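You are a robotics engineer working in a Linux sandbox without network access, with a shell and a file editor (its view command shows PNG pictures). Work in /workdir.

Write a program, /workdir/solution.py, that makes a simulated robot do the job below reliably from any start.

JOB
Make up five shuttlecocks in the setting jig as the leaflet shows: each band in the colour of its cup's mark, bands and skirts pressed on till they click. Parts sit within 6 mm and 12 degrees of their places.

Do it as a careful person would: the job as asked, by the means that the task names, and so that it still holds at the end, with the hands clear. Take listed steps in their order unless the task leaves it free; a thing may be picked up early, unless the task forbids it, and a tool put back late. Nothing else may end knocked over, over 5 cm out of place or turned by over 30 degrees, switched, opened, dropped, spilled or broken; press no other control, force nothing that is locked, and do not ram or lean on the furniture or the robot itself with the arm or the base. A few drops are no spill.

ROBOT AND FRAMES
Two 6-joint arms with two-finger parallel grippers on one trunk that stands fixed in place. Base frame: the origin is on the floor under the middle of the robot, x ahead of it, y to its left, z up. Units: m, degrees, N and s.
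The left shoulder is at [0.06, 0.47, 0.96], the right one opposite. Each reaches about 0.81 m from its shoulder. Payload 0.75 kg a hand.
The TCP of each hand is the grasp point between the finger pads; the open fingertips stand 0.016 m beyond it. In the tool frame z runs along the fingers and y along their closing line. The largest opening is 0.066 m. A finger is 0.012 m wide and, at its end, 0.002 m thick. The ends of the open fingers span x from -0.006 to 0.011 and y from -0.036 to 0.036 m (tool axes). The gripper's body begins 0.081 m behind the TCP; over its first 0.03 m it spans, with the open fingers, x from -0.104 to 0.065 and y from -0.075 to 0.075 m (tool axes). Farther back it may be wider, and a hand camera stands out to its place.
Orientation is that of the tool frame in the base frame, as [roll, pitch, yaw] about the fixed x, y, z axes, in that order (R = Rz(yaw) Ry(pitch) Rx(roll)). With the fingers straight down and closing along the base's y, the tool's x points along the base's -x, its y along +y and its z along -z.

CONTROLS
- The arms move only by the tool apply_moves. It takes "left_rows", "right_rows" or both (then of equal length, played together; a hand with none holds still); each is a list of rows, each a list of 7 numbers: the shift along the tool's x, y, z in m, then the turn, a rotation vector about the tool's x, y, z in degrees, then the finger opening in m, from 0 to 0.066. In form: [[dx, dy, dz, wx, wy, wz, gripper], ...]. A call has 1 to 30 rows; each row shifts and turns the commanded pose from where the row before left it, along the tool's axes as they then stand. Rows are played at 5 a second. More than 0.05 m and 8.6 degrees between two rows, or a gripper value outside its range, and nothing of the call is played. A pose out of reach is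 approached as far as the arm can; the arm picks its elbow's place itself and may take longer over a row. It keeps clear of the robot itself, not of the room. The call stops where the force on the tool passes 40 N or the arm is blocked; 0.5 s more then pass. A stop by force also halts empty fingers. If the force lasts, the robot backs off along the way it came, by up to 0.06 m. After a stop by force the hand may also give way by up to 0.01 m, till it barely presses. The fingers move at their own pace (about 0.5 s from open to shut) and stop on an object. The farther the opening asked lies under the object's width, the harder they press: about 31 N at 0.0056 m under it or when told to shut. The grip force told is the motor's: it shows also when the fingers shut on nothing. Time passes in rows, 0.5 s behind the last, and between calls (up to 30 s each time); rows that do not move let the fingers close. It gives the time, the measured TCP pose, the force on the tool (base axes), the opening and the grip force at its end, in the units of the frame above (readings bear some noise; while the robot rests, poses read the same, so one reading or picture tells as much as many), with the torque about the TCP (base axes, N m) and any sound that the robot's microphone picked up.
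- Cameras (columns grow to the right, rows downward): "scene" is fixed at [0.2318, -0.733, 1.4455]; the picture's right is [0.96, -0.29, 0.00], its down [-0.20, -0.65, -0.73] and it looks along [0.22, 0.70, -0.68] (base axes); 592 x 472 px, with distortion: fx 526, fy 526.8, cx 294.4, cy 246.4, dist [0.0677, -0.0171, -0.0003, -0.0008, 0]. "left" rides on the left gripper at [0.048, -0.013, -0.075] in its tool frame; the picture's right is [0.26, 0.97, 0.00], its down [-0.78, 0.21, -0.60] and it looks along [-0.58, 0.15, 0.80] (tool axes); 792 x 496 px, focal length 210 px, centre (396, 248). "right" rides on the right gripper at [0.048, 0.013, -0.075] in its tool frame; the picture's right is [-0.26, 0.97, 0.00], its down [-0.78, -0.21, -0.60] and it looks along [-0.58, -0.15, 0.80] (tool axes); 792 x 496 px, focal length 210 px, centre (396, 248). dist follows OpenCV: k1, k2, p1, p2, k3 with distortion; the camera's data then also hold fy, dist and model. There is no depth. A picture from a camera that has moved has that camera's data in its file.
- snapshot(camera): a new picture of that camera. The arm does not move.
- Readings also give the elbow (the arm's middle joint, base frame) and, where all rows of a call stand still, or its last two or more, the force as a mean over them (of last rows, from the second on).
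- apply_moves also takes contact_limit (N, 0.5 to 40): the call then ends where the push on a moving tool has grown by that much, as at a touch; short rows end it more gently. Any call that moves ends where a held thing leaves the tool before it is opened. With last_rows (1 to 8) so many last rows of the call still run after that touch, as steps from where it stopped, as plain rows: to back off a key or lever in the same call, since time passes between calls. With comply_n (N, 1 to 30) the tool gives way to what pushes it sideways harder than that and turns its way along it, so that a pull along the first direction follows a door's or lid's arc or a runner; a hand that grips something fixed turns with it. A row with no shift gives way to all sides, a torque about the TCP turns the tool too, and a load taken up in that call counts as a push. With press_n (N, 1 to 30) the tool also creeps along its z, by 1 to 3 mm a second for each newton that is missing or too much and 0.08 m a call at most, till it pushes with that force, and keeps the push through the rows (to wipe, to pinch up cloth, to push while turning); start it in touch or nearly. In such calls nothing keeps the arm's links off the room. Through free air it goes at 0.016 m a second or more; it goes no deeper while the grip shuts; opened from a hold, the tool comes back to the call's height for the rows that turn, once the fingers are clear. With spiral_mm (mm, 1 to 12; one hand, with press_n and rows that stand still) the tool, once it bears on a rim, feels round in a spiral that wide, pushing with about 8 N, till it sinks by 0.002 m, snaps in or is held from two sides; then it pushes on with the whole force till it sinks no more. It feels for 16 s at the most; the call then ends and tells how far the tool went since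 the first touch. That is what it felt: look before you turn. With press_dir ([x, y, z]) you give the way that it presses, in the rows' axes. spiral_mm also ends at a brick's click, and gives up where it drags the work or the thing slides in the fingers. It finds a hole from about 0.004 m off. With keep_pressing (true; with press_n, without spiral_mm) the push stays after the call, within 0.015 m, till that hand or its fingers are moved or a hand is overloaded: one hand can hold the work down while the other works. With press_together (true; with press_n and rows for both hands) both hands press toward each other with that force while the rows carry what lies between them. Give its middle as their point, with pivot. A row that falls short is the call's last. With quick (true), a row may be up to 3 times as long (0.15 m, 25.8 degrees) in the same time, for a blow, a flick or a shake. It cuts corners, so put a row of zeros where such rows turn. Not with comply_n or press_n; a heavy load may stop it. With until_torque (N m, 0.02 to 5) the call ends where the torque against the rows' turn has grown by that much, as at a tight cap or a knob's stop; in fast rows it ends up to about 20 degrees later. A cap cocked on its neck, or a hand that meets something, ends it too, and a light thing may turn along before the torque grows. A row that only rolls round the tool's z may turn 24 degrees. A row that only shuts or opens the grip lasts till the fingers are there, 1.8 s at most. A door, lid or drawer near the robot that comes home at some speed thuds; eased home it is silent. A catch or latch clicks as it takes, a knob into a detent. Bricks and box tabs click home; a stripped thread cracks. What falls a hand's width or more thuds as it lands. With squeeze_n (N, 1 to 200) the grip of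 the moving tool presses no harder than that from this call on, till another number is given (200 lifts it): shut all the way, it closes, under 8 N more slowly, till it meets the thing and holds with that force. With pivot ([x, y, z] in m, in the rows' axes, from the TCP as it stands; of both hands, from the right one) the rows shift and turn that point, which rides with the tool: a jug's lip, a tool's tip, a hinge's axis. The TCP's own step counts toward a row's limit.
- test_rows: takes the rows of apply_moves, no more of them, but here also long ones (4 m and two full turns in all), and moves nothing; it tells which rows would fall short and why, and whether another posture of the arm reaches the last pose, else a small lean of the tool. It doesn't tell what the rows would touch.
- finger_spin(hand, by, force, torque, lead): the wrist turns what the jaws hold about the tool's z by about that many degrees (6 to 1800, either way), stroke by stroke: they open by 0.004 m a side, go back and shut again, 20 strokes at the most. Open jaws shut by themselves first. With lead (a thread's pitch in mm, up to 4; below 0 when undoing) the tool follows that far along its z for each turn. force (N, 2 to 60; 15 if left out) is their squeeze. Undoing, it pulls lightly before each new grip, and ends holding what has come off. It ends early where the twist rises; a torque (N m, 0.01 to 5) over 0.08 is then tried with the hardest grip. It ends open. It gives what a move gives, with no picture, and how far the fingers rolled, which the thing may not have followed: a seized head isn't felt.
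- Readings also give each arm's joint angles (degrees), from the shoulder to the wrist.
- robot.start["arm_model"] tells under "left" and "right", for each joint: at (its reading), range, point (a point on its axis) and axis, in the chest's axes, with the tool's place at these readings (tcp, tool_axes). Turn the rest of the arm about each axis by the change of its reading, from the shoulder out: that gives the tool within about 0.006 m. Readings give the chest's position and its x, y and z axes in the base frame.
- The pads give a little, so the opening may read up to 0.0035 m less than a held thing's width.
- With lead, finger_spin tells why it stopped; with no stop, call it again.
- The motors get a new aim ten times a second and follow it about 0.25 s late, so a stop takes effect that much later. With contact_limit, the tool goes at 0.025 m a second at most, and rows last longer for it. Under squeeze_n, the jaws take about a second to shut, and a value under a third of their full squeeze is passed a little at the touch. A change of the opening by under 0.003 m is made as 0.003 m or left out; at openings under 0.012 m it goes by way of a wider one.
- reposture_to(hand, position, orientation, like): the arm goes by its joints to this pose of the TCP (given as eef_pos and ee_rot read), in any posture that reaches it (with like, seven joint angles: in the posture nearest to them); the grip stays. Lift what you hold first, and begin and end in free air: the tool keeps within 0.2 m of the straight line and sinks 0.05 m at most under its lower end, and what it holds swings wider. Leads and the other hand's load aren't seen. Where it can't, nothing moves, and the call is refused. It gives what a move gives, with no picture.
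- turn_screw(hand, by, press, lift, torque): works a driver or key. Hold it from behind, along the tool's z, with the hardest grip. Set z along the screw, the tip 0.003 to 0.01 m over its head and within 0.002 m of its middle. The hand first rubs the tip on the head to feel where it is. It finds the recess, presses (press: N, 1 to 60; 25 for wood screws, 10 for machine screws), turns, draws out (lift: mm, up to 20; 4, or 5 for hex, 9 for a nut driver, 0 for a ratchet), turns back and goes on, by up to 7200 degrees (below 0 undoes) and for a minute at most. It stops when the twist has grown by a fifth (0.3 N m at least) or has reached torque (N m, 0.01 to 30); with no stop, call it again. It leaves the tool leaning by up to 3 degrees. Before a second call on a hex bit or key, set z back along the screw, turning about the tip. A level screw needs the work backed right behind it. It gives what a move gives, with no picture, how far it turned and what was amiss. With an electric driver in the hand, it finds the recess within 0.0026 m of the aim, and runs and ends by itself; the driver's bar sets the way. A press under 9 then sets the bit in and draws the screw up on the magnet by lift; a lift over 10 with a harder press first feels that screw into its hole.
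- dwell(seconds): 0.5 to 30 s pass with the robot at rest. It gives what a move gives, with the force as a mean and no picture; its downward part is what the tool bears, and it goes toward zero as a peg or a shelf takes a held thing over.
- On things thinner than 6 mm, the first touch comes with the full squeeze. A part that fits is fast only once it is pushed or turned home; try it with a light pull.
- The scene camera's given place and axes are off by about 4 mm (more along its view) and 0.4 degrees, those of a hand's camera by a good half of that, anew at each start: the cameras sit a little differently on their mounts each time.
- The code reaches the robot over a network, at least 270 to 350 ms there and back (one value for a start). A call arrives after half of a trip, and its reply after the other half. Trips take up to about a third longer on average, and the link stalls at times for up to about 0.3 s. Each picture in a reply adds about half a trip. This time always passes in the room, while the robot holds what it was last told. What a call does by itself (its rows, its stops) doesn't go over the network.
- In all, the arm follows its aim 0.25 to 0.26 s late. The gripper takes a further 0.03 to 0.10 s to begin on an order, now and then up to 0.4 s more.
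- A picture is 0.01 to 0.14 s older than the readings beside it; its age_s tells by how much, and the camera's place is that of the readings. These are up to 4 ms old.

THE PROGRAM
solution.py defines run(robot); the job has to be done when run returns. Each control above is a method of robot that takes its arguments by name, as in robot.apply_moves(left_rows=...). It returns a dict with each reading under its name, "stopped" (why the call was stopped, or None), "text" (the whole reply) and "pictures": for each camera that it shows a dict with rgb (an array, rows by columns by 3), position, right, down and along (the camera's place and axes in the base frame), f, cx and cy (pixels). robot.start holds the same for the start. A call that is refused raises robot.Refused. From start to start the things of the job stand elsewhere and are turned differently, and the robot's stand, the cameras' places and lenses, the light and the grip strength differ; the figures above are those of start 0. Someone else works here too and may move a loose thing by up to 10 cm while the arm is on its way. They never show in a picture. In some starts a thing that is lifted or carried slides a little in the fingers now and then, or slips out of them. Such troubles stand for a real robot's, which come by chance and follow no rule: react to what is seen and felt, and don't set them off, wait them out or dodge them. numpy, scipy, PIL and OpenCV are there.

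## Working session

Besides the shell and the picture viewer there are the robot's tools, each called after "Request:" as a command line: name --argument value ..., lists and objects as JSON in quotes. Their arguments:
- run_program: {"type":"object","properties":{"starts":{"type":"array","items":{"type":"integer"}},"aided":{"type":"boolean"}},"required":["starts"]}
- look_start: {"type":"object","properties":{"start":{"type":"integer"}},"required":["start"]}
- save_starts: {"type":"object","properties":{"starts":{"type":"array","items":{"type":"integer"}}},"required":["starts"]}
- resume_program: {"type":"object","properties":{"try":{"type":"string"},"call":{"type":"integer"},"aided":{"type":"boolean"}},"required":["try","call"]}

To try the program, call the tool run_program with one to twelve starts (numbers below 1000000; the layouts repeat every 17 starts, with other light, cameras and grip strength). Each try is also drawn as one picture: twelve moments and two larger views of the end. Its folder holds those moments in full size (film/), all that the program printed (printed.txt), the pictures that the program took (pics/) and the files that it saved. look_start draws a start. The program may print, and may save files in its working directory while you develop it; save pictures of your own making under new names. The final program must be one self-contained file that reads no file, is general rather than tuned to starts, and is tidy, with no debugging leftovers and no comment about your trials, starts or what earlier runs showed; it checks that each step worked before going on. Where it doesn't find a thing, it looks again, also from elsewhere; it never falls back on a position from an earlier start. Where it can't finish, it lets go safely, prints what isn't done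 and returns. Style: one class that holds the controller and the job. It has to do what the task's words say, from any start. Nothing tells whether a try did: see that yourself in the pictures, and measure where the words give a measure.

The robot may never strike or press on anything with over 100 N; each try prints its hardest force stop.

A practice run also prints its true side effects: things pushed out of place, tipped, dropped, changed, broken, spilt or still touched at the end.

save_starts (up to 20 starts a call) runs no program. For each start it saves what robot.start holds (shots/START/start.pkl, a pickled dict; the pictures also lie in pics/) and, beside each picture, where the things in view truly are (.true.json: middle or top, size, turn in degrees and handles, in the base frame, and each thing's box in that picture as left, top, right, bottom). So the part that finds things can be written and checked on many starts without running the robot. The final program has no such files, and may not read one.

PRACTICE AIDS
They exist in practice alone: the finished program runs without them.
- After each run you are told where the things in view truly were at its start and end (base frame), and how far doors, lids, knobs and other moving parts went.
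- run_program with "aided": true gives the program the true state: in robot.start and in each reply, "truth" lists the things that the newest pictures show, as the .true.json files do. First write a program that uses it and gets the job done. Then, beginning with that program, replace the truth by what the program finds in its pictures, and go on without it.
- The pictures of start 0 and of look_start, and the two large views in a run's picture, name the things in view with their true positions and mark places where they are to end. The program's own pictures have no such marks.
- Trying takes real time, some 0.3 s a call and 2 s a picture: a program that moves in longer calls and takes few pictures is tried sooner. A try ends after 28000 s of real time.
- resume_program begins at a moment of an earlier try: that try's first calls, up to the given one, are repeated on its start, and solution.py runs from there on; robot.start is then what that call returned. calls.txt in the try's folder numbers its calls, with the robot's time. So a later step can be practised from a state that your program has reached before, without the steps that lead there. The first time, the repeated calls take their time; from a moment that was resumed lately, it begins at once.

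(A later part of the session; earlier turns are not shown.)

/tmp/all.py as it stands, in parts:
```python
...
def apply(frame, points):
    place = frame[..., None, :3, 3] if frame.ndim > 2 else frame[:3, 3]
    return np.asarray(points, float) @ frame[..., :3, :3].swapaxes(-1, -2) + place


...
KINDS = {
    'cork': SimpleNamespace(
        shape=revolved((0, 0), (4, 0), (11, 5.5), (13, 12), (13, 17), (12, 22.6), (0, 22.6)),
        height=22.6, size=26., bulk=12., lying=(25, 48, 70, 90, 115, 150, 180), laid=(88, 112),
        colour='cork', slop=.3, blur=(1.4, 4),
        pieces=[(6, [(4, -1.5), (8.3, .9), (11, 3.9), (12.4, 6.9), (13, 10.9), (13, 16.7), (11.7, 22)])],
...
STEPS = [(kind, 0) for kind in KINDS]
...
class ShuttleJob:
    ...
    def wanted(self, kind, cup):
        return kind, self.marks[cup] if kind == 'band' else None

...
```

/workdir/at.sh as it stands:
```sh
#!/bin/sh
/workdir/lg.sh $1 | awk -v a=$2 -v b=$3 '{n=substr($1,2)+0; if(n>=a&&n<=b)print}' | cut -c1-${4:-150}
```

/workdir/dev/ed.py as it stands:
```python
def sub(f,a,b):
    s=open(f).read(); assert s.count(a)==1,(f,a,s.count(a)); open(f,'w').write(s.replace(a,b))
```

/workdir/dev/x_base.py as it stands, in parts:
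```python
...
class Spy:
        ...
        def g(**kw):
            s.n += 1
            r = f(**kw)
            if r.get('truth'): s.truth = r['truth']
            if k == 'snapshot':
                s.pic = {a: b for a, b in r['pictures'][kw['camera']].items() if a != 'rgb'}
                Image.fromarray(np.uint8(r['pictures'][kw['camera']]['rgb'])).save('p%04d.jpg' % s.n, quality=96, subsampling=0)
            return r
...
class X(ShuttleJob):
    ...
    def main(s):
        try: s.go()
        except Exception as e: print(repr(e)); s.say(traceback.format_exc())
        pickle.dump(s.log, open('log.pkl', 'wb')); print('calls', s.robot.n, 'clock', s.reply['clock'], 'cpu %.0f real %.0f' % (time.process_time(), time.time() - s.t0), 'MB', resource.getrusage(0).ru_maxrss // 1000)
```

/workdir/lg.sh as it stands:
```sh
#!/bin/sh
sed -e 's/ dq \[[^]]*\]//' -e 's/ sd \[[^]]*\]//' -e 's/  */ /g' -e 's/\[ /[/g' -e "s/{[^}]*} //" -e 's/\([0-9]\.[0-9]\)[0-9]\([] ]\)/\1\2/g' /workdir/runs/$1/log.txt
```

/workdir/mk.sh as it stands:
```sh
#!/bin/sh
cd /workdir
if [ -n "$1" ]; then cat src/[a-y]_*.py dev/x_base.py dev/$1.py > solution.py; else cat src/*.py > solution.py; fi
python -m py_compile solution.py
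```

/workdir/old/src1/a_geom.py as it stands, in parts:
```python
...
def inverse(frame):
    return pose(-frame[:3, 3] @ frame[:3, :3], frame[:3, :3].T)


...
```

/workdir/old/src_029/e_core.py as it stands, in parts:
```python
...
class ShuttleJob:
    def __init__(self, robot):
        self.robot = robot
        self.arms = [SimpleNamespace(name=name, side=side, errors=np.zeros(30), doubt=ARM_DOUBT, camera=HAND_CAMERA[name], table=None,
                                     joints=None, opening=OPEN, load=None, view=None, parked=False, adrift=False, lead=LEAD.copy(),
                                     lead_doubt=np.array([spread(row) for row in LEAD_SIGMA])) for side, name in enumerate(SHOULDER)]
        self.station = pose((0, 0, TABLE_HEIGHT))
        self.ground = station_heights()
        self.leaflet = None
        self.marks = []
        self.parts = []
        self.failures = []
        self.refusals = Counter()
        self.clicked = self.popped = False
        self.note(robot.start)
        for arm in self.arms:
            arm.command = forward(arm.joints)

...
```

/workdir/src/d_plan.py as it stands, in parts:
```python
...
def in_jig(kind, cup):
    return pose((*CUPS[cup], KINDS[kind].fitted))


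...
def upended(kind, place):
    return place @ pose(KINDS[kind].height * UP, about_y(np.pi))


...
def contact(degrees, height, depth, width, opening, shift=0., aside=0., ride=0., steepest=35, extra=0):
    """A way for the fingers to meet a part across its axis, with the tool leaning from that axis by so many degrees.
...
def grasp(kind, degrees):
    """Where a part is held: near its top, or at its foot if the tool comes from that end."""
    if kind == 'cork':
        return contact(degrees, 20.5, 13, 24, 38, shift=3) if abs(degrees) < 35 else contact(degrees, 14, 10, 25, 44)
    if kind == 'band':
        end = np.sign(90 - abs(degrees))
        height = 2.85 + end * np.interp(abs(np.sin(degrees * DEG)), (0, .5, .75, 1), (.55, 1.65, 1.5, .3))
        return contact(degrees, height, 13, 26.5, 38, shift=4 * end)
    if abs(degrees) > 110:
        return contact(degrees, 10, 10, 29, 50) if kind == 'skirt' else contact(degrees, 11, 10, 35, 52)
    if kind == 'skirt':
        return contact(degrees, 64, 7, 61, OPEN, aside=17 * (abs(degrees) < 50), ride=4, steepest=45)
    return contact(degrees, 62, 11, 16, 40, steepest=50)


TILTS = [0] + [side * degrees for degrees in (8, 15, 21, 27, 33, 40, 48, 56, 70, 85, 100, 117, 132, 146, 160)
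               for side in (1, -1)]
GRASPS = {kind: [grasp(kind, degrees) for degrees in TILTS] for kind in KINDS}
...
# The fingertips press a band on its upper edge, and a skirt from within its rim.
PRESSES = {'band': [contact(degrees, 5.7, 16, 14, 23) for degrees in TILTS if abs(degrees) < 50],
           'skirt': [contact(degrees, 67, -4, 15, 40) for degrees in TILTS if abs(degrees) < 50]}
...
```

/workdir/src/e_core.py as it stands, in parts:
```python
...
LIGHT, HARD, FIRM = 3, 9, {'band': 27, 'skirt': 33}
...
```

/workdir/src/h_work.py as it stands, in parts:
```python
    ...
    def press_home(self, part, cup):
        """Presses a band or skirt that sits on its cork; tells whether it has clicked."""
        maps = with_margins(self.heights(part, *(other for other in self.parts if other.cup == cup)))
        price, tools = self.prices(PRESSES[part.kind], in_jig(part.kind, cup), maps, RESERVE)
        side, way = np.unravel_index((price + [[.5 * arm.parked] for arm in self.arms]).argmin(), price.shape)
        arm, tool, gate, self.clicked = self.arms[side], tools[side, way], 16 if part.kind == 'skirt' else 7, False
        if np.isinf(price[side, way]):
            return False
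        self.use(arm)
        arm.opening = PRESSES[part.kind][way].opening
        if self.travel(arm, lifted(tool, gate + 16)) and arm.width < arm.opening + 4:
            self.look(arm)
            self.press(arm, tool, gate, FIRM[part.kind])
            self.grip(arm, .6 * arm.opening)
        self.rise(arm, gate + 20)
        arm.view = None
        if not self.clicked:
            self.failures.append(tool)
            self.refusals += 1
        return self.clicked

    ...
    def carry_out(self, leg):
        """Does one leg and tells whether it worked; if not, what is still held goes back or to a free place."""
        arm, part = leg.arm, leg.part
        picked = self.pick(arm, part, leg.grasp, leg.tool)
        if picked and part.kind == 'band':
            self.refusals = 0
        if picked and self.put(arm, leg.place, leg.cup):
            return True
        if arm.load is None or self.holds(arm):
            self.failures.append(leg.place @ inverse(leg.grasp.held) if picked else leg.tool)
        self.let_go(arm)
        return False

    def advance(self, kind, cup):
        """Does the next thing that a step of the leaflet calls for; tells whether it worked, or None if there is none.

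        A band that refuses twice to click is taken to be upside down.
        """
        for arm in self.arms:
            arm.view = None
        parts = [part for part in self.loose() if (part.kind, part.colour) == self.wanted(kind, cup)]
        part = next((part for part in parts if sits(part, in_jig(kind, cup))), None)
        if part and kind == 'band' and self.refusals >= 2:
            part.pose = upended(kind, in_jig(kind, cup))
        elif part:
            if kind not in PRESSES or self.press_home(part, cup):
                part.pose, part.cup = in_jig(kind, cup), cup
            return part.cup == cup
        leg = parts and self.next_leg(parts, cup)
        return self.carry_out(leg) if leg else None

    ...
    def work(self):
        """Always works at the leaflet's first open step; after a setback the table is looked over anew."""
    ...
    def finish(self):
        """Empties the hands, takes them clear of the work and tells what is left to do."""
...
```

```bash
cd /workdir/dev; export OMP_NUM_THREADS=1; python b1.py 021 2>&1 | tail -75 | cut -c1-150; python b2.py 2>&1 | head -12 | cut -c1-170
```

```text
021 g0 1/8 g8 0/4 g15 0/8 g21 0/5 g27 1/6 g33 1/1
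022 g0 0/3 g8 0/1 g21 0/3 g27 0/2
024 g0 1/7 g8 0/3 g15 0/4 g21 2/10 g27 0/7 g33 0/1
029 g0 0/1 g8 0/1 g15 0/1 g21 0/3 g27 0/4
031 g0 0/4 g8 0/2 g21 0/2 g27 0/3 g33 0/1
032 g27 0/1
033 g0 0/6 g8 1/3 g15 2/5 g21 1/11 g27 0/8 g33 0/1
034 g0 1/6 g8 3/5 g15 0/2 g21 0/5 g27 4/11 g33 0/4
035 g0 1/4 g8 1/4 g15 0/4 g21 1/4 g27 0/9 g33 2/5
H 02122 490 r g0 [54. -6.] zg 16.4 w 26.2 25.8 [ 0.5  0.  -5.4  4.2 11.9] ab -3.5 sunk 0.0 p6 [0.8 0.2]
H 02128 101 l g27 [ 85. -18.] zg 16.1 w 26.2 26.2 [-0.6  0.2 -0.2  1.3 -0.9] ab 1.0 sunk -0.1 p27 [-0.   0.3]
H 02130 492 l g33 [ 80. -80.] zg 15.4 w 26.4 26.1 [-0.9  0.3  0.1  3.5 -3.5] ab -0.1 sunk 0.8 p27 [ 0.1 -0.2]
H 024103 484 r g0 [49. -5.] zg 15.3 w 26.1 26.1 [ 0.4 -0.  -4.7  1.5 13.4] ab -2.8 sunk -0.1 p27 [ 0.1 -0.5]
H 024115 97 l g21 [76. -0.] zg 16.1 w 26.4 26.1 [ 0.1  0.1 -1.1  0.4 -2.9] ab -0.5 sunk 0.7 p27 [0.2 0.3]
H 024118 403 l g21 [ 41. -82.] zg 15.6 w 26.4 25.7 [ 0.1  0.2 -1.   0.5 -2.8] ab 0.6 sunk 0.5 p27 [ 0.1 -0.3]
H 033169 117 l g21 [76. -0.] zg 15.5 w 26.3 26.3 [-0.7  0.  -1.   0.3 -1.7] ab 0.4 sunk 0.6 p27 [1.1 0.2]
H 033176 402 r g15 [35. -2.] zg 16.6 w 26.2 25.6 [-0.9  0.1  0.3  0.7 -2. ] ab 0.6 sunk 0.1 p27 [ 0.3 -0.1]
H 033177 504 r g15 [38.  2.] zg 16.8 w 26.2 25.6 [-0.6  0.2  0.5  1.3 -2.1] ab -1.2 sunk 2.5 p27 [-0.1 -0. ]
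H 033187 448 r g8 [31. -6.] zg 17.6 w 25.8 25.8 [-0.5  0.3  0.2  0.2 -1.2] ab -1.5 sunk 2.1 p27 [-0.1 -0. ]
H 034178 432 r g8 [38. -0.] zg 16.4 w 25.8 25.8 [-0.8  0.1  0.4 -0.3 -2.8] ab -0.4 sunk 1.4 p27 [ 0.4 -0.5]
H 034182 423 l g27 [ 45. -90.] zg 14.5 w 26.4 26.2 [-0.3  0.  -1.2  0.2 -2.1] ab 2.5 sunk 0.1 p27 [ 0.7 -0.3]
H 034182 446 l g27 [ 45. -90.] zg 14.5 w 26.4 26.2 [-0.2  0.1 -1.2  0.2 -2.5] ab 2.6 sunk 0.0 p27 [0.4 0.1]
H 034182 469 l g27 [ 45. -90.] zg 14.5 w 26.4 26.2 [-0.4  0.1 -1.   0.3 -2.6] ab 2.6 sunk 0.1 p27 [ 0.1 -1. ]
H 034182 522 r g8 [37. -2.] zg 16.4 w 26.2 26.2 [ 0.3  0.2  0.7  0.3 -1.1] ab -0.4 sunk 0.0 p27 [0.1 0.3]
H 034182 577 r g0 [53.  4.] zg 15.7 w 26.1 25.9 [ 1.  -0.2 -7.1  2.2  8.6] ab -4.7 sunk 0.0 p6 [ 0.  -0.2]
H 034183 122 l g27 [ 82. -29.] zg 16.3 w 26.2 26.2 [-0.  -0.1  0.1 -0.2 -0.4] ab -0.5 sunk 0.8 p27 [-0.6 -0.4]
H 034184 442 r g8 [34. -4.] zg 17.5 w 25.8 25.6 [-0.5  0.2 -0.1  0.  -1.5] ab -1.4 sunk 3.0 p27 [-0.3 -0.7]
H 035200 1664 r g21 [46. 22.] zg 16.9 w 25.8 25.6 [-0.9  0.2  0.2  0.9 -1.1] ab 0.0 sunk 0.5 p27 [ 0.4 -0.7]
H 035203 547 r g33 [ 36. -14.] zg 16.8 w 26.4 25.7 [-0.6 -0.1 -1.3 -0.2 -1.9] ab 0.6 sunk -0.1 p27 [ 0.8 -0.2]
H 035204 495 r g8 [57.  1.] zg 14.3 w 26.2 25.8 [-0.9  0.1  0.1 -0.6 -1.2] ab 0.8 sunk 0.4 p27 [ 0.1 -0.1]
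H 035210 506 r g0 [78.  1.] zg 16.2 w 25.8 25.8 [ 0.  -0.2 -2.6  0.5  1.8] ab -1.3 sunk 2.2 p27 [-0.5 -0.1]
H 035211 701 r g33 [42. 13.] zg 17.4 w 25.9 25.9 [ 1.   0.1 -1.6 -0.1 -2.9] ab -1.4 sunk 2.2 p27 [-0.   0.5]
T 02122 511 R0 0 ab -1.7 sunk 1.7 p15 [ 0.1 -0.4] Fy 0 w 23.2 True
T 02128 124 L0 0 ab -0.9 sunk 0.9 p15 [ 0.3 -0.6] Fy 0 w 23.2 True
T 02130 518 L1 0 ab -3.3 sunk 0.0 p30 [-0.6 -0.6] Fy 0 w 23.5 False
T 024103 505 R9 0 ab -0.1 sunk 1.1 p12 [0.5 0.1] Fy 0 w 23.1 True
T 024111 522 R0 0 ab -0.9 sunk 1.2 p15 [0.1 0. ] Fy 0 w 23.2 True
T 024115 114 L8 0 ab -0.6 sunk 0.0 p6 [0.3 0.2] Fy 0 w 23.1 True
T 024118 430 L22 0 ab -0.1 sunk 1.9 p18 [-0.1  0.1] Fy 0 w 22.9 True
T 031157 908 R1 0 ab 0.5 sunk 0.1 p27 [ 0.5 -1.1] Fy -1 w 23.0 False
T 031157 973 R1 1 ab -1.6 sunk 0.2 p27 [-0.1 -1. ] Fy -1 w 22.8 False
T 031162 1110 R0 0 ab -0.2 sunk 0.8 p15 [ 0.3 -0.6] Fy -1 w 23.0 True
T 033169 136 L8 0 ab -0.6 sunk 1.6 p9 [-1.6 -0.6] Fy 0 w 23.0 True
T 033176 428 R21 0 ab 1.6 sunk 1.0 p15 [0.1 0.1] Fy 0 w 22.7 True
T 033177 526 R15 0 ab -0.7 sunk 1.7 p12 [-0.3 -0.1] Fy -0 w 22.7 True
T 033187 471 R15 0 ab 0.2 sunk 1.5 p12 [-0.4 -0.2] Fy 0 w 23.1 True
T 034178 456 R15 0 ab 0.1 sunk 1.5 p18 [ 0.4 -0.1] Fy 0 w 22.7 True
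T 034180 541 R8 0 ab -0.1 sunk 1.2 p9 [ 0.5 -0.2] Fy 0 w 22.5 True
T 034182 490 L8 0 ab -0.1 sunk 1.0 p12 [ 0.2 -0.5] Fy 0 w 23.2 True
T 034182 545 R15 0 ab -0.2 sunk 0.4 p12 [ 0.4 -1.2] Fy -0 w 23.4 True
T 034182 600 R8 0 ab 0.0 sunk 1.3 p12 [ 1.  -0.1] Fy 0 w 23.0 True
T 034183 141 L9 0 ab -0.9 sunk 1.2 p9 [0.3 0.3] Fy -0 w 23.2 True
T 034184 462 R16 0 ab 0.8 sunk 1.0 p18 [ 0.4 -0.1] Fy 0 w 22.7 True
T 034184 498 R8 0 ab 0.0 sunk 0.0 p6 [ 0.7 -0.2] Fy 1 w 23.1 True
T 035200 1683 R22 0 ab 0.9 sunk 1.4 p15 [ 0.9 -0.1] Fy 0 w 22.7 True
T 035203 577 R40 0 ab 1.0 sunk 0.6 p27 [0.2 0.4] Fy 1 w 23.1 False
T 035203 632 R40 1 ab 0.7 sunk 0.8 p27 [-0.3  0.4] Fy 0 w 23.4 False
T 035204 515 R8 0 ab -0.5 sunk 0.5 p9 [ 0.8 -0.2] Fy 0 w 22.8 True
T 035210 531 R0 0 ab -0.8 sunk 1.0 p15 [-0.6 -0.3] Fy 0 w 22.8 True
T 035211 726 R34 0 ab -0.5 sunk 1.5 p27 [ 0.4 -0.5] Fy -0 w 22.9 False
T 035211 784 R34 1 ab -0.7 sunk 1.5 p27 [-0.2 -1.4] Fy -0 w 22.7 False
215 28
low      | <-1: 8/20 p15 | <0: 13/70 p12 | <0.5: 4/66 p13 | <1: 3/40 p12 | <1.5: 0/11 p13 | <2: 0/6 p12 | <9: 0/2 p9
w0       | <25.75: 0/49 p12 | <26: 5/48 p13 | <26.25: 17/105 p13 | <28: 6/13 p13
ry       | <-2: 10/72 p14 | <-1: 11/71 p13 | <0: 2/29 p11 | <1: 0/2 p14 | <20: 5/41 p12
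Lz       | <-2: 5/25 p12 | <-0.9: 6/62 p12 | <-0.3: 4/51 p14 | <0.3: 9/59 p13 | <20: 4/18 p12
g        | <5: 5/43 p12 | <10: 5/24 p11 | <18: 5/31 p14 | <24: 4/50 p13 | <30: 6/55 p12 | <50: 3/12 p13
elbow    | <36: 3/29 p13 | <40: 4/33 p14 | <45: 3/44 p14 | <55: 7/39 p12 | <70: 2/21 p11 | <150: 9/49 p12
F        | <26: 0/0 p0 | <28: 1/8 p10 | <30: 3/29 p12 | <32: 12/90 p13 | <34: 12/88 p13 | <50: 0/0 p0
arm      | <0.5: 15/107 p13 | <2: 13/108 p12
z0       | <5: 8/35 p12 | <30: 20/180 p13
run      | <22: 3/39 p14 | <25: 3/39 p12 | <33: 1/24 p12 | <34: 5/40 p12 | <35: 8/38 p13 | <36: 8/35 p11
cup      | <1: 9/47 p12 | <2: 3/46 p14 | <3: 7/43 p13 | <4: 6/38 p13 | <5: 3/41 p12
```

```bash
cd /workdir; ./at.sh 035_start211 676 728 130; echo; ./at.sh 035_start203 528 579 130 | grep -v '^\[5[56].\] go' | tail -42
```

```text
[676] push 0 z 48.6 err [-1.3 -0.6 -1.8] F [3. 0. 2.] w 25.9
[677] push 0 z 47.7 err [-0.7 -0.4 -1. ] F [-10. -1. 2.] w 25.9
[678] push 0 z 47.7 err [0.6 0.2 -1.1] F [13. -0. -3.] w 25.9
[679] push 0 z 51.8 err [2.2 -0.2 3.1] F [20. -0. -6.] w 25.9
[680] push 0 z 49.2 err [-0.3 0.9 -0.2] F [22. -0. -6.] w 25.9
[681] push 0 z 49.7 err [0.6 0.3 0.8] F [-2. 0. 3.] w 25.9
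[682] push 0 z 49.5 err [0.7 1.4 0.2] F [-8. 0. 3.] w 25.9
[683] push 0 z 48.9 err [0.3 0.5 0.7] F [-7. -1. 3.] w 25.9
[684] push 0 z 48.7 err [0.3 0.5 1.3] F [-6. -1. 3.] w 25.9
[685] push 1 z 45.0 err [-0.6 0.3 -2.4] F [-11. 1. 4.] w 25.9
[686] push 0 z 43.6 err [-0.6 -0.7 0. ] F [-16. 1. 4.] w 25.9
[687] push 0 z 43.6 err [-0.1 -0.4 1.4] F [-11. 0. 4.] w 25.9
[688] push 1 z 43.3 err [0.8 0.2 1.1] F [6. 0. 8.] w 25.9
[689] push 3 z 43.1 err [0.8 0.1 1.2] F [-3. 1. 11.] w 25.9
[690] push 6 z 43.2 err [0.4 0.1 1.5] F [15. -0. 6.] w 25.9
[691] push 9 z 43.0 err [0.2 0.2 1.2] F [-7. -0. 16.] w 25.9
[692] push 12 z 42.6 err [0.4 0.5 1. ] F [-4. 1. 17.] w 26.0
[693] push 15 z 42.0 err [0.1 0.7 0.8] F [2. 0. 20.] w 25.9
[694] push 15 z 42.0 err [0.1 0.7 1.4] F [2. -0. 21.] w 25.9
[695] push 18 z 41.4 err [-0.2 0.4 0.9] F [-3. -0. 25.] w 25.9
[696] push 21 z 41.3 err [-0.5 0.5 1.3] F [6. -0. 27.] w 25.9
[697] push 24 z 41.4 err [-0.5 0.6 1.4] F [7. 1. 29.] w 25.9
[698] push 27 z 41.0 err [-0.3 0.6 1.1] F [8. 1. 34.] w 25.9
[701] push 0 z 42.2 err [0.8 -0.5 1.1] F [7. 1. 1.] w 25.9
[701] PRESS 27 calls above -1.4 push 27 click False w 25.9
[702] grip r 38 w 38.0 0.0 at [128.5 -65.5 42. ]
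[703] go r at [128.5 -65.5 60.8] err [-0. 0. -1.1] top 62 w 38.0
[703] PUT ok 
[704] go r at [125.2 -66.7 68.9] err [0.9 0.5 0.3] top 69 w 22.9
[705] look r press innov [-0.2 0.4 -0.1] [0. 0. 0.] 289 0.80
[706] go r at [124.3 -67.9 56.9] err [-0.5 0.3 0.3] top 69 w 22.9
[707] push 0 z 53.4 err [0.7 -0.8 -1. ] F [-3. 0. 2.] w 22.9
[708] push 0 z 53.5 err [-0. -0.5 0.8] F [5. -0. -2.] w 22.9
[709] push 0 z 52.6 err [1.4 -0.2 0.6] F [-0. 0. 2.] w 22.9
[710] push 0 z 52.0 err [0.2 -0.5 0.7] F [5. -0. -2.] w 22.9
[711] push 0 z 49.4 err [-0.7 0. -1.2] F [2. -1. 3.] w 22.9
[712] push 0 z 48.9 err [-0.3 0.1 0.9] F [-16. -0. 4.] w 23.0
[713] push 1 z 48.8 err [0.6 -0.2 1.3] F [-16. 0. 5.] w 23.1
[714] push 3 z 48.3 err [0.7 -0.5 0.9] F [-6. -1. 7.] w 23.1
[715] push 6 z 46.7 err [0.5 -0.6 -0.2] F [0. 0. 10.] w 22.9
[716] push 6 z 46.4 err [0.2 -0.6 1.1] F [11. 0. 8.] w 22.9
[717] push 9 z 46.2 err [0.3 -0.5 1.2] F [7. -1. 14.] w 22.9
[718] push 12 z 45.9 err [0.6 -0.5 1.1] F [8. 0. 19.] w 22.9
[719] push 15 z 45.8 err [0.4 -0.4 1.3] F [11. -0. 22.] w 22.9
[720] push 18 z 45.8 err [0.4 -0.4 1.4] F [0. -1. 23.] w 22.9
[721] push 21 z 45.6 err [0.1 -0.5 1.2] F [-6. 1. 26.] w 22.9
[722] push 24 z 45.3 err [0.5 -0.4 1.1] F [2. 0. 31.] w 22.9
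[723] push 27 z 45.2 err [0.4 -0.3 1.3] F [12. -0. 32.] w 22.9
[726] push 0 z 47.4 err [-0.4 -0.4 2.2] F [10. 0. -5.] w 22.9
[726] PRESS TIPS 21 calls above -0.5 push 27 click False w 22.9
[727] grip r 14 w 13.1 0.4 at [129. -71.4 48.7]
[728] go r at [130.1 -70.7 78.3] err [1.3 -0.2 2.6] top 76 w 12.9

[536] push 3 z 42.3 err [0.3 0. 1.1] F [6. -1. 6.] w 25.7
[537] push 6 z 42.3 err [0.8 0. 1.3] F [-12. 0. 11.] w 25.7
[538] push 9 z 42.1 err [1.4 -0.1 1.2] F [-1. 0. 14.] w 25.7
[539] push 12 z 42.2 err [1. -0.2 1.5] F [1. -0. 17.] w 25.7
[540] push 15 z 42.4 err [0.3 -0.1 1.7] F [-11. -0. 20.] w 25.7
[541] push 18 z 42.3 err [0.9 -0.3 1.3] F [9. 0. 24.] w 25.7
[542] push 21 z 42.5 err [0.8 -0.2 1.5] F [11. 1. 26.] w 25.7
[543] push 24 z 42.4 err [0.7 -0.3 1.3] F [6. -0. 30.] w 25.7
[544] push 27 z 42.4 err [0.8 -0.4 1.4] F [-1. 0. 35.] w 25.7
[547] push 0 z 42.9 err [-1.4 0.3 0.5] F [22. -0. -6.] w 25.7
[547] PRESS 20 calls above 0.6 push 27 click False w 25.7
[548] grip r 38 w 37.6 0.1 at [127. -67.4 41.5]
[549] go r at [125.4 -69.1 56.7] err [-2.3 -0.1 -4.8] top 61 w 37.6
[549] PUT ok 
[551] look r press innov [0. 0.4 0.1] [-0. -0. 0.] 262 0.76
[553] push 0 z 55.3 err [1. -0. 1.1] F [-6. -0. 3.] w 22.8
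[554] push 0 z 54.2 err [0.8 -0.1 1.4] F [-3. 1. 3.] w 22.8
[555] push 0 z 51.5 err [-0.9 -0.1 -0.3] F [-3. 1. 2.] w 22.8
[556] push 0 z 50.8 err [-1.3 0.1 -0.4] F [-14. 1. 4.] w 22.8
[557] push 0 z 51.0 err [-0.6 0.7 -0. ] F [13. -0. -3.] w 22.8
[558] push 0 z 50.4 err [-1. -1.1 -0.7] F [-12. 0. 3.] w 22.8
[559] push 0 z 52.7 err [0.6 -0.3 1.6] F [-3. -1. -2.] w 22.8
[560] push 0 z 51.5 err [-0.1 -0.3 0.2] F [7. -1. -2.] w 22.8
[561] push 0 z 48.8 err [-1.8 0.6 -1.3] F [-5. 1. 4.] w 22.8
[562] push 0 z 47.8 err [-0. 1.3 0.4] F [-14. 1. 3.] w 22.8
[563] push 0 z 47.0 err [-0.3 0.9 0.6] F [12. 0. -1.] w 22.8
[564] push 0 z 47.4 err [0.2 0.8 1.8] F [-8. 0. 4.] w 22.8
[565] push 1 z 47.1 err [0.3 1. 1.1] F [-1. -0. 4.] w 22.8
[566] push 3 z 46.5 err [-0.1 0.7 0.8] F [16. 1. 2.] w 22.8
[567] push 3 z 46.6 err [0.1 0.7 1.5] F [-12. 0. 7.] w 22.8
[568] push 6 z 46.4 err [0. 0.6 1.2] F [3. 2. 10.] w 22.8
[569] push 9 z 46.0 err [0.1 0.4 1. ] F [3. 0. 14.] w 22.8
[570] push 12 z 46.0 err [0.2 0.3 1.4] F [-4. 1. 17.] w 23.1
[571] push 15 z 45.8 err [0.3 0.5 1.2] F [3. 1. 19.] w 23.1
[572] push 18 z 45.6 err [0.4 0.4 1.2] F [2. -0. 25.] w 23.1
[573] push 21 z 45.8 err [0.3 0.4 1.6] F [-5. -0. 27.] w 23.1
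[574] push 24 z 45.8 err [0.1 0.5 1.4] F [-4. 1. 28.] w 23.1
[575] push 27 z 45.8 err [0.1 0.3 1.4] F [0. -0. 33.] w 23.1
[577] push 0 z 45.6 err [-0.2 0.4 -0.2] F [-0. 1. -0.] w 23.1
[577] PRESS TIPS 26 calls above 1.0 push 27 click False w 23.1
[578] grip r 14 w 13.5 0.5 at [121.2 -66.3 47.7]
[579] go r at [120.3 -65.9 74.7] err [-0.4 1. 0.1] top 75 w 13.2
```

```bash
cd /workdir/dev; export OMP_NUM_THREADS=1; python b2.py 2>&1 | tail -13 | cut -c1-150; cd ..; ./at.sh 035_start211 818 835 130 | head -24
```

```text
035195 462 low 0.6 3:2.0 0:1.9 1:2.0 3:1.8 6:1.5 9:0.9 12:-0.2 0:1.4 w [26.2 26.2]
035195 494 low -0.3 3:1.8 0:1.1 0:1.1 1:1.0 3:1.0 6:0.9 9:-0.3 0:-0.2 w [25.6 25.6]
035195 521 low 0.9 0:0.8 0:0.9 1:0.6 3:0.5 6:0.1 9:0.1 12:-1.1 0:-0.9 w [26.1 26.1]
035195 549 low -0.4 0:1.2 0:0.7 1:0.4 3:0.4 6:0.2 9:0.0 12:-0.7 0:-0.2 w [25.6 25.6]
035198 548 low 0.7 1:1.4 3:1.4 6:1.2 9:1.1 12:0.8 15:-0.9 15:-2.3 0:-2.2 w [26.1 26.1]
035198 584 low 0.8 0:2.7 1:1.0 1:0.6 3:0.4 6:0.6 9:0.6 12:-0.4 0:-0.6 w [25.5 25.5]
035198 613 low 0.3 1:4.1 1:2.1 1:1.9 3:1.4 6:1.3 9:1.0 12:0.1 0:-0.2 w [25.8 25.8]
035198 644 low -0.7 0:4.5 1:1.5 0:0.9 1:0.9 3:0.4 6:0.1 9:-0.2 0:-0.5 w [25.8 25.8]
035200 106 low 1.2 0:1.1 0:0.9 1:0.9 3:0.5 6:0.4 9:0.3 12:-1.1 0:-0.4 w [26. 26.]
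035200 423 low 0.4 0:1.8 0:1.5 1:0.8 1:0.6 3:0.9 6:0.7 9:-0.6 0:-0.3 w [25.6 25.6]
035203 99 low 0.6 0:4.3 1:1.5 0:1.0 1:0.6 3:0.6 6:0.7 9:-0.7 0:-0.3 w [26.1 26.1]
035203 422 low -0.0 3:1.3 6:1.1 9:0.9 12:0.8 15:0.6 18:0.1 21:-1.4 0:-0.2 w [25.7 25.7]
[818] look r survey innov [0.2 -0.2 0.3] [-0.1 -0.1 0. ] 318 0.83
[818] STOCK missing [] [('cone', '[163.4 -324. 0. ]/0', ''), ('cone', '[171.1 -223. 0. ]/0', ''), ('cone', '[75.3 -201.9 0. ]/0', 
[818] PICK right band blue [130. -64. 30.7]/180 grasp 117 q [53. 76. 45. -75. 47. 112.]
[820] go r at [122. -64.9 114.4] err [-0. -1. -0.3] top 115 w 37.8
[821] look r band pick innov [-0.4 -0.7 0.2] [-0.1 0. -0.2] 62 0.70
[821] refine band [130. -64. 30.7]/180 step [-1.2 -1.5 -1.5] [-4.2 -4.9] q 0.61/31 
[821] refine cone [171.1 -223. 0. ]/0 step [0.5 -1.4 -0.8] [-3. -2.3] q 0.65/140 
[822] go r at [121.1 -64.7 62.9] err [-0.7 -0.4 0.1] top 115 w 37.8
[823] look r band pick innov [0.2 -0.2 -0.2] [0.1 0. 0.1] 186 0.55
[823] refine band [130. -64. 30.7]/180 step [2.1 0.5 -2. ] [2.3 -12.7] q 0.64/72 
[823] refine cone [171.1 -223. 0. ]/0 step [-2.2 2.6 0.7] [-1.5 -1.8] q 0.67/90 
[824] push 0 z 62.2 err [0.6 0.8 0.6] F [3. -0. 2.] w 37.8
[825] go r at [118. -62.3 47.3] err [1. -0.1 4.7] top 62 w 37.8
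[826] push 0 z 47.9 err [1.8 0.3 3. ] F [14. 0. -2.] w 37.8
[827] push 0 z 47.1 err [0.2 -0.2 1.7] F [17. -0. -8.] w 37.8
[828] push 0 z 47.2 err [1.3 0.3 2.6] F [-11. -0. 8.] w 37.8
[829] push 0 z 47.5 err [1.8 0.6 2.9] F [8. -0. 4.] w 37.8
[830] push 0 z 46.9 err [0.3 -0.4 1.9] F [-7. 1. 4.] w 37.8
[831] push 0 z 47.1 err [0.6 -0.1 2.7] F [-6. 1. 8.] w 37.8
[832] push 0 z 47.1 err [0.6 -0.1 2.5] F [-11. 0. 8.] w 37.8
[833] grip r 0 w 0.0 8.5 at [117.7 -62.5 47.4]
[834] grip r 0 w 0.0 8.2 at [117.7 -62.5 47.4]
[834] PICK FAILED
[835] grip r 12 w 12.0 0.1 at [117.7 -62.5 47.4]
```

```bash
cd /workdir; cp -r src old/src_035; cd dev; cat > /tmp/e.py <<'EOF'
from ed import sub
sub('../src/d_plan.py',"(0, .5, .75, 1), (.55, 1.65, 1.5, .3))","(0, .5, .75, 1), (1.9, 3, 2.2, .3))")
sub('../src/d_plan.py',"""    \"\"\"Where a part is held: near its top, or at its foot if the tool comes from that end.\"\"\"
""","""    \"\"\"Where a part is held: near its top, or at its foot if the tool comes from that end.

    The fingertips end short of a band's foot, or they would bear on the cork as they press it on.
    \"\"\"
""")
sub('../src/d_plan.py',"[contact(degrees, 5.7, 16, 14, 23) for degrees in TILTS if abs(degrees) < 50]","[contact(degrees, 5.7, 16, 14, 23, shift=8) for degrees in TILTS if abs(degrees) < 30]")
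sub('../src/h_work.py',"""            self.failures.append(tool)
            self.refusals += 1
""","""            self.failures.append(tool)
""")
sub('../src/h_work.py',"""        if picked and part.kind == 'band':
            self.refusals = 0
""","""        if picked and leg.cup is None:
            self.refusals.clear()
""")
sub('../src/h_work.py',"A band that refuses twice to click is taken to be upside down.","A band that doesn't click is taken up and put on anew; if that fails twice, it is taken to be upside down.")
sub('../src/h_work.py',"""        if part and kind == 'band' and self.refusals >= 2:
            part.pose = upended(kind, in_jig(kind, cup))
        elif part:
            if kind not in PRESSES or self.press_home(part, cup):
                part.pose, part.cup = in_jig(kind, cup), cup
            return part.cup == cup
""","""        if part and self.refusals[kind, cup] >= 2:
            part.pose = upended(kind, in_jig(kind, cup))
        elif part:
            if kind not in PRESSES or self.press_home(part, cup):
                part.pose, part.cup = in_jig(kind, cup), cup
            if kind != 'band' or part.cup == cup:
                return part.cup == cup
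            self.refusals[kind, cup] += 1
""")
sub('../src/e_core.py',"self.refusals = 0","self.refusals = Counter()")
EOF
PYTHONPATH=. python /tmp/e.py
cat > x14.py <<'EOF'
STEPS[:] = [(kind, cup) for kind in ('cork', 'band') for cup in (0, 1, 2, 3, 4)]
class X1(X):
    def missing(s):
        needed = Counter(s.wanted(kind, cup) for kind in KINDS for cup in range(5))
        return needed - Counter((part.kind, part.colour) for part in s.parts)
    def put(s, arm, place, cup=None):
        FIRM['band'] = 3 if cup in (1, 2, 3) and not s.refusals['band', cup] else 27
        r = super().put(arm, place, cup); FIRM['band'] = 27; return r
    def press_home(s, part, cup):
        if cup in (2, 3) and not s.refusals['band', cup]: return False
        return super().press_home(part, cup)
    def go(s):
        try: s.work()
        finally: s.finish()
def run(robot): X1(robot).main()
EOF
cd ..; ./mk.sh x14; python - <<'EOF'
import numpy as np, solution as S
np.set_printoptions(precision=1,suppress=True,linewidth=200)
tip=np.array([(-2,0,16),(8,0,16)],float)
for name,G in (('grasp',S.GRASPS['band']),('press',S.PRESSES['band'])):
    print(name,' '.join('%d:%.1f/%.1f'%(d,*(lambda p:(p[2],p[0]))(min(S.apply(S.inverse(g.held),tip),key=lambda p:p[2]))) for d,g in zip(S.TILTS,G)))
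EOF
```

```text
grasp 0:1.8/4.8 8:1.4/-4.2 -8:1.5/3.8 15:1.3/-3.2 -15:1.4/2.9 21:1.4/-2.4 -21:1.5/2.1 27:1.5/-1.7 -27:1.7/1.3 33:1.5/-0.9 -33:1.8/0.6 40:1.4/-0.1 -40:1.7/-0.2 48:1.4/0.7 -48:1.7/-1.0 56:1.2/1.4 -56:1.5/-1.7 70:1.2/2.3 -70:1.6/-2.5 85:1.7/2.9 -85:2.1/-2.9 100:-6.0/4.5 -100:-5.7/-4.5 117:-4.7/6.7 -117:-4.4/-6.5 132:-3.4/7.7 -132:-3.1/-7.4 146:-1.6/7.8 -146:-1.4/-7.5 160:0.8/7.2 -160:0.9/-6.8
press 0:5.7/4.8 8:5.1/-4.0 -8:5.2/3.7 15:4.9/-3.0 -15:5.0/2.6 21:4.9/-2.2 -21:5.0/1.8 27:5.0/-1.4 -27:5.2/1.0
```

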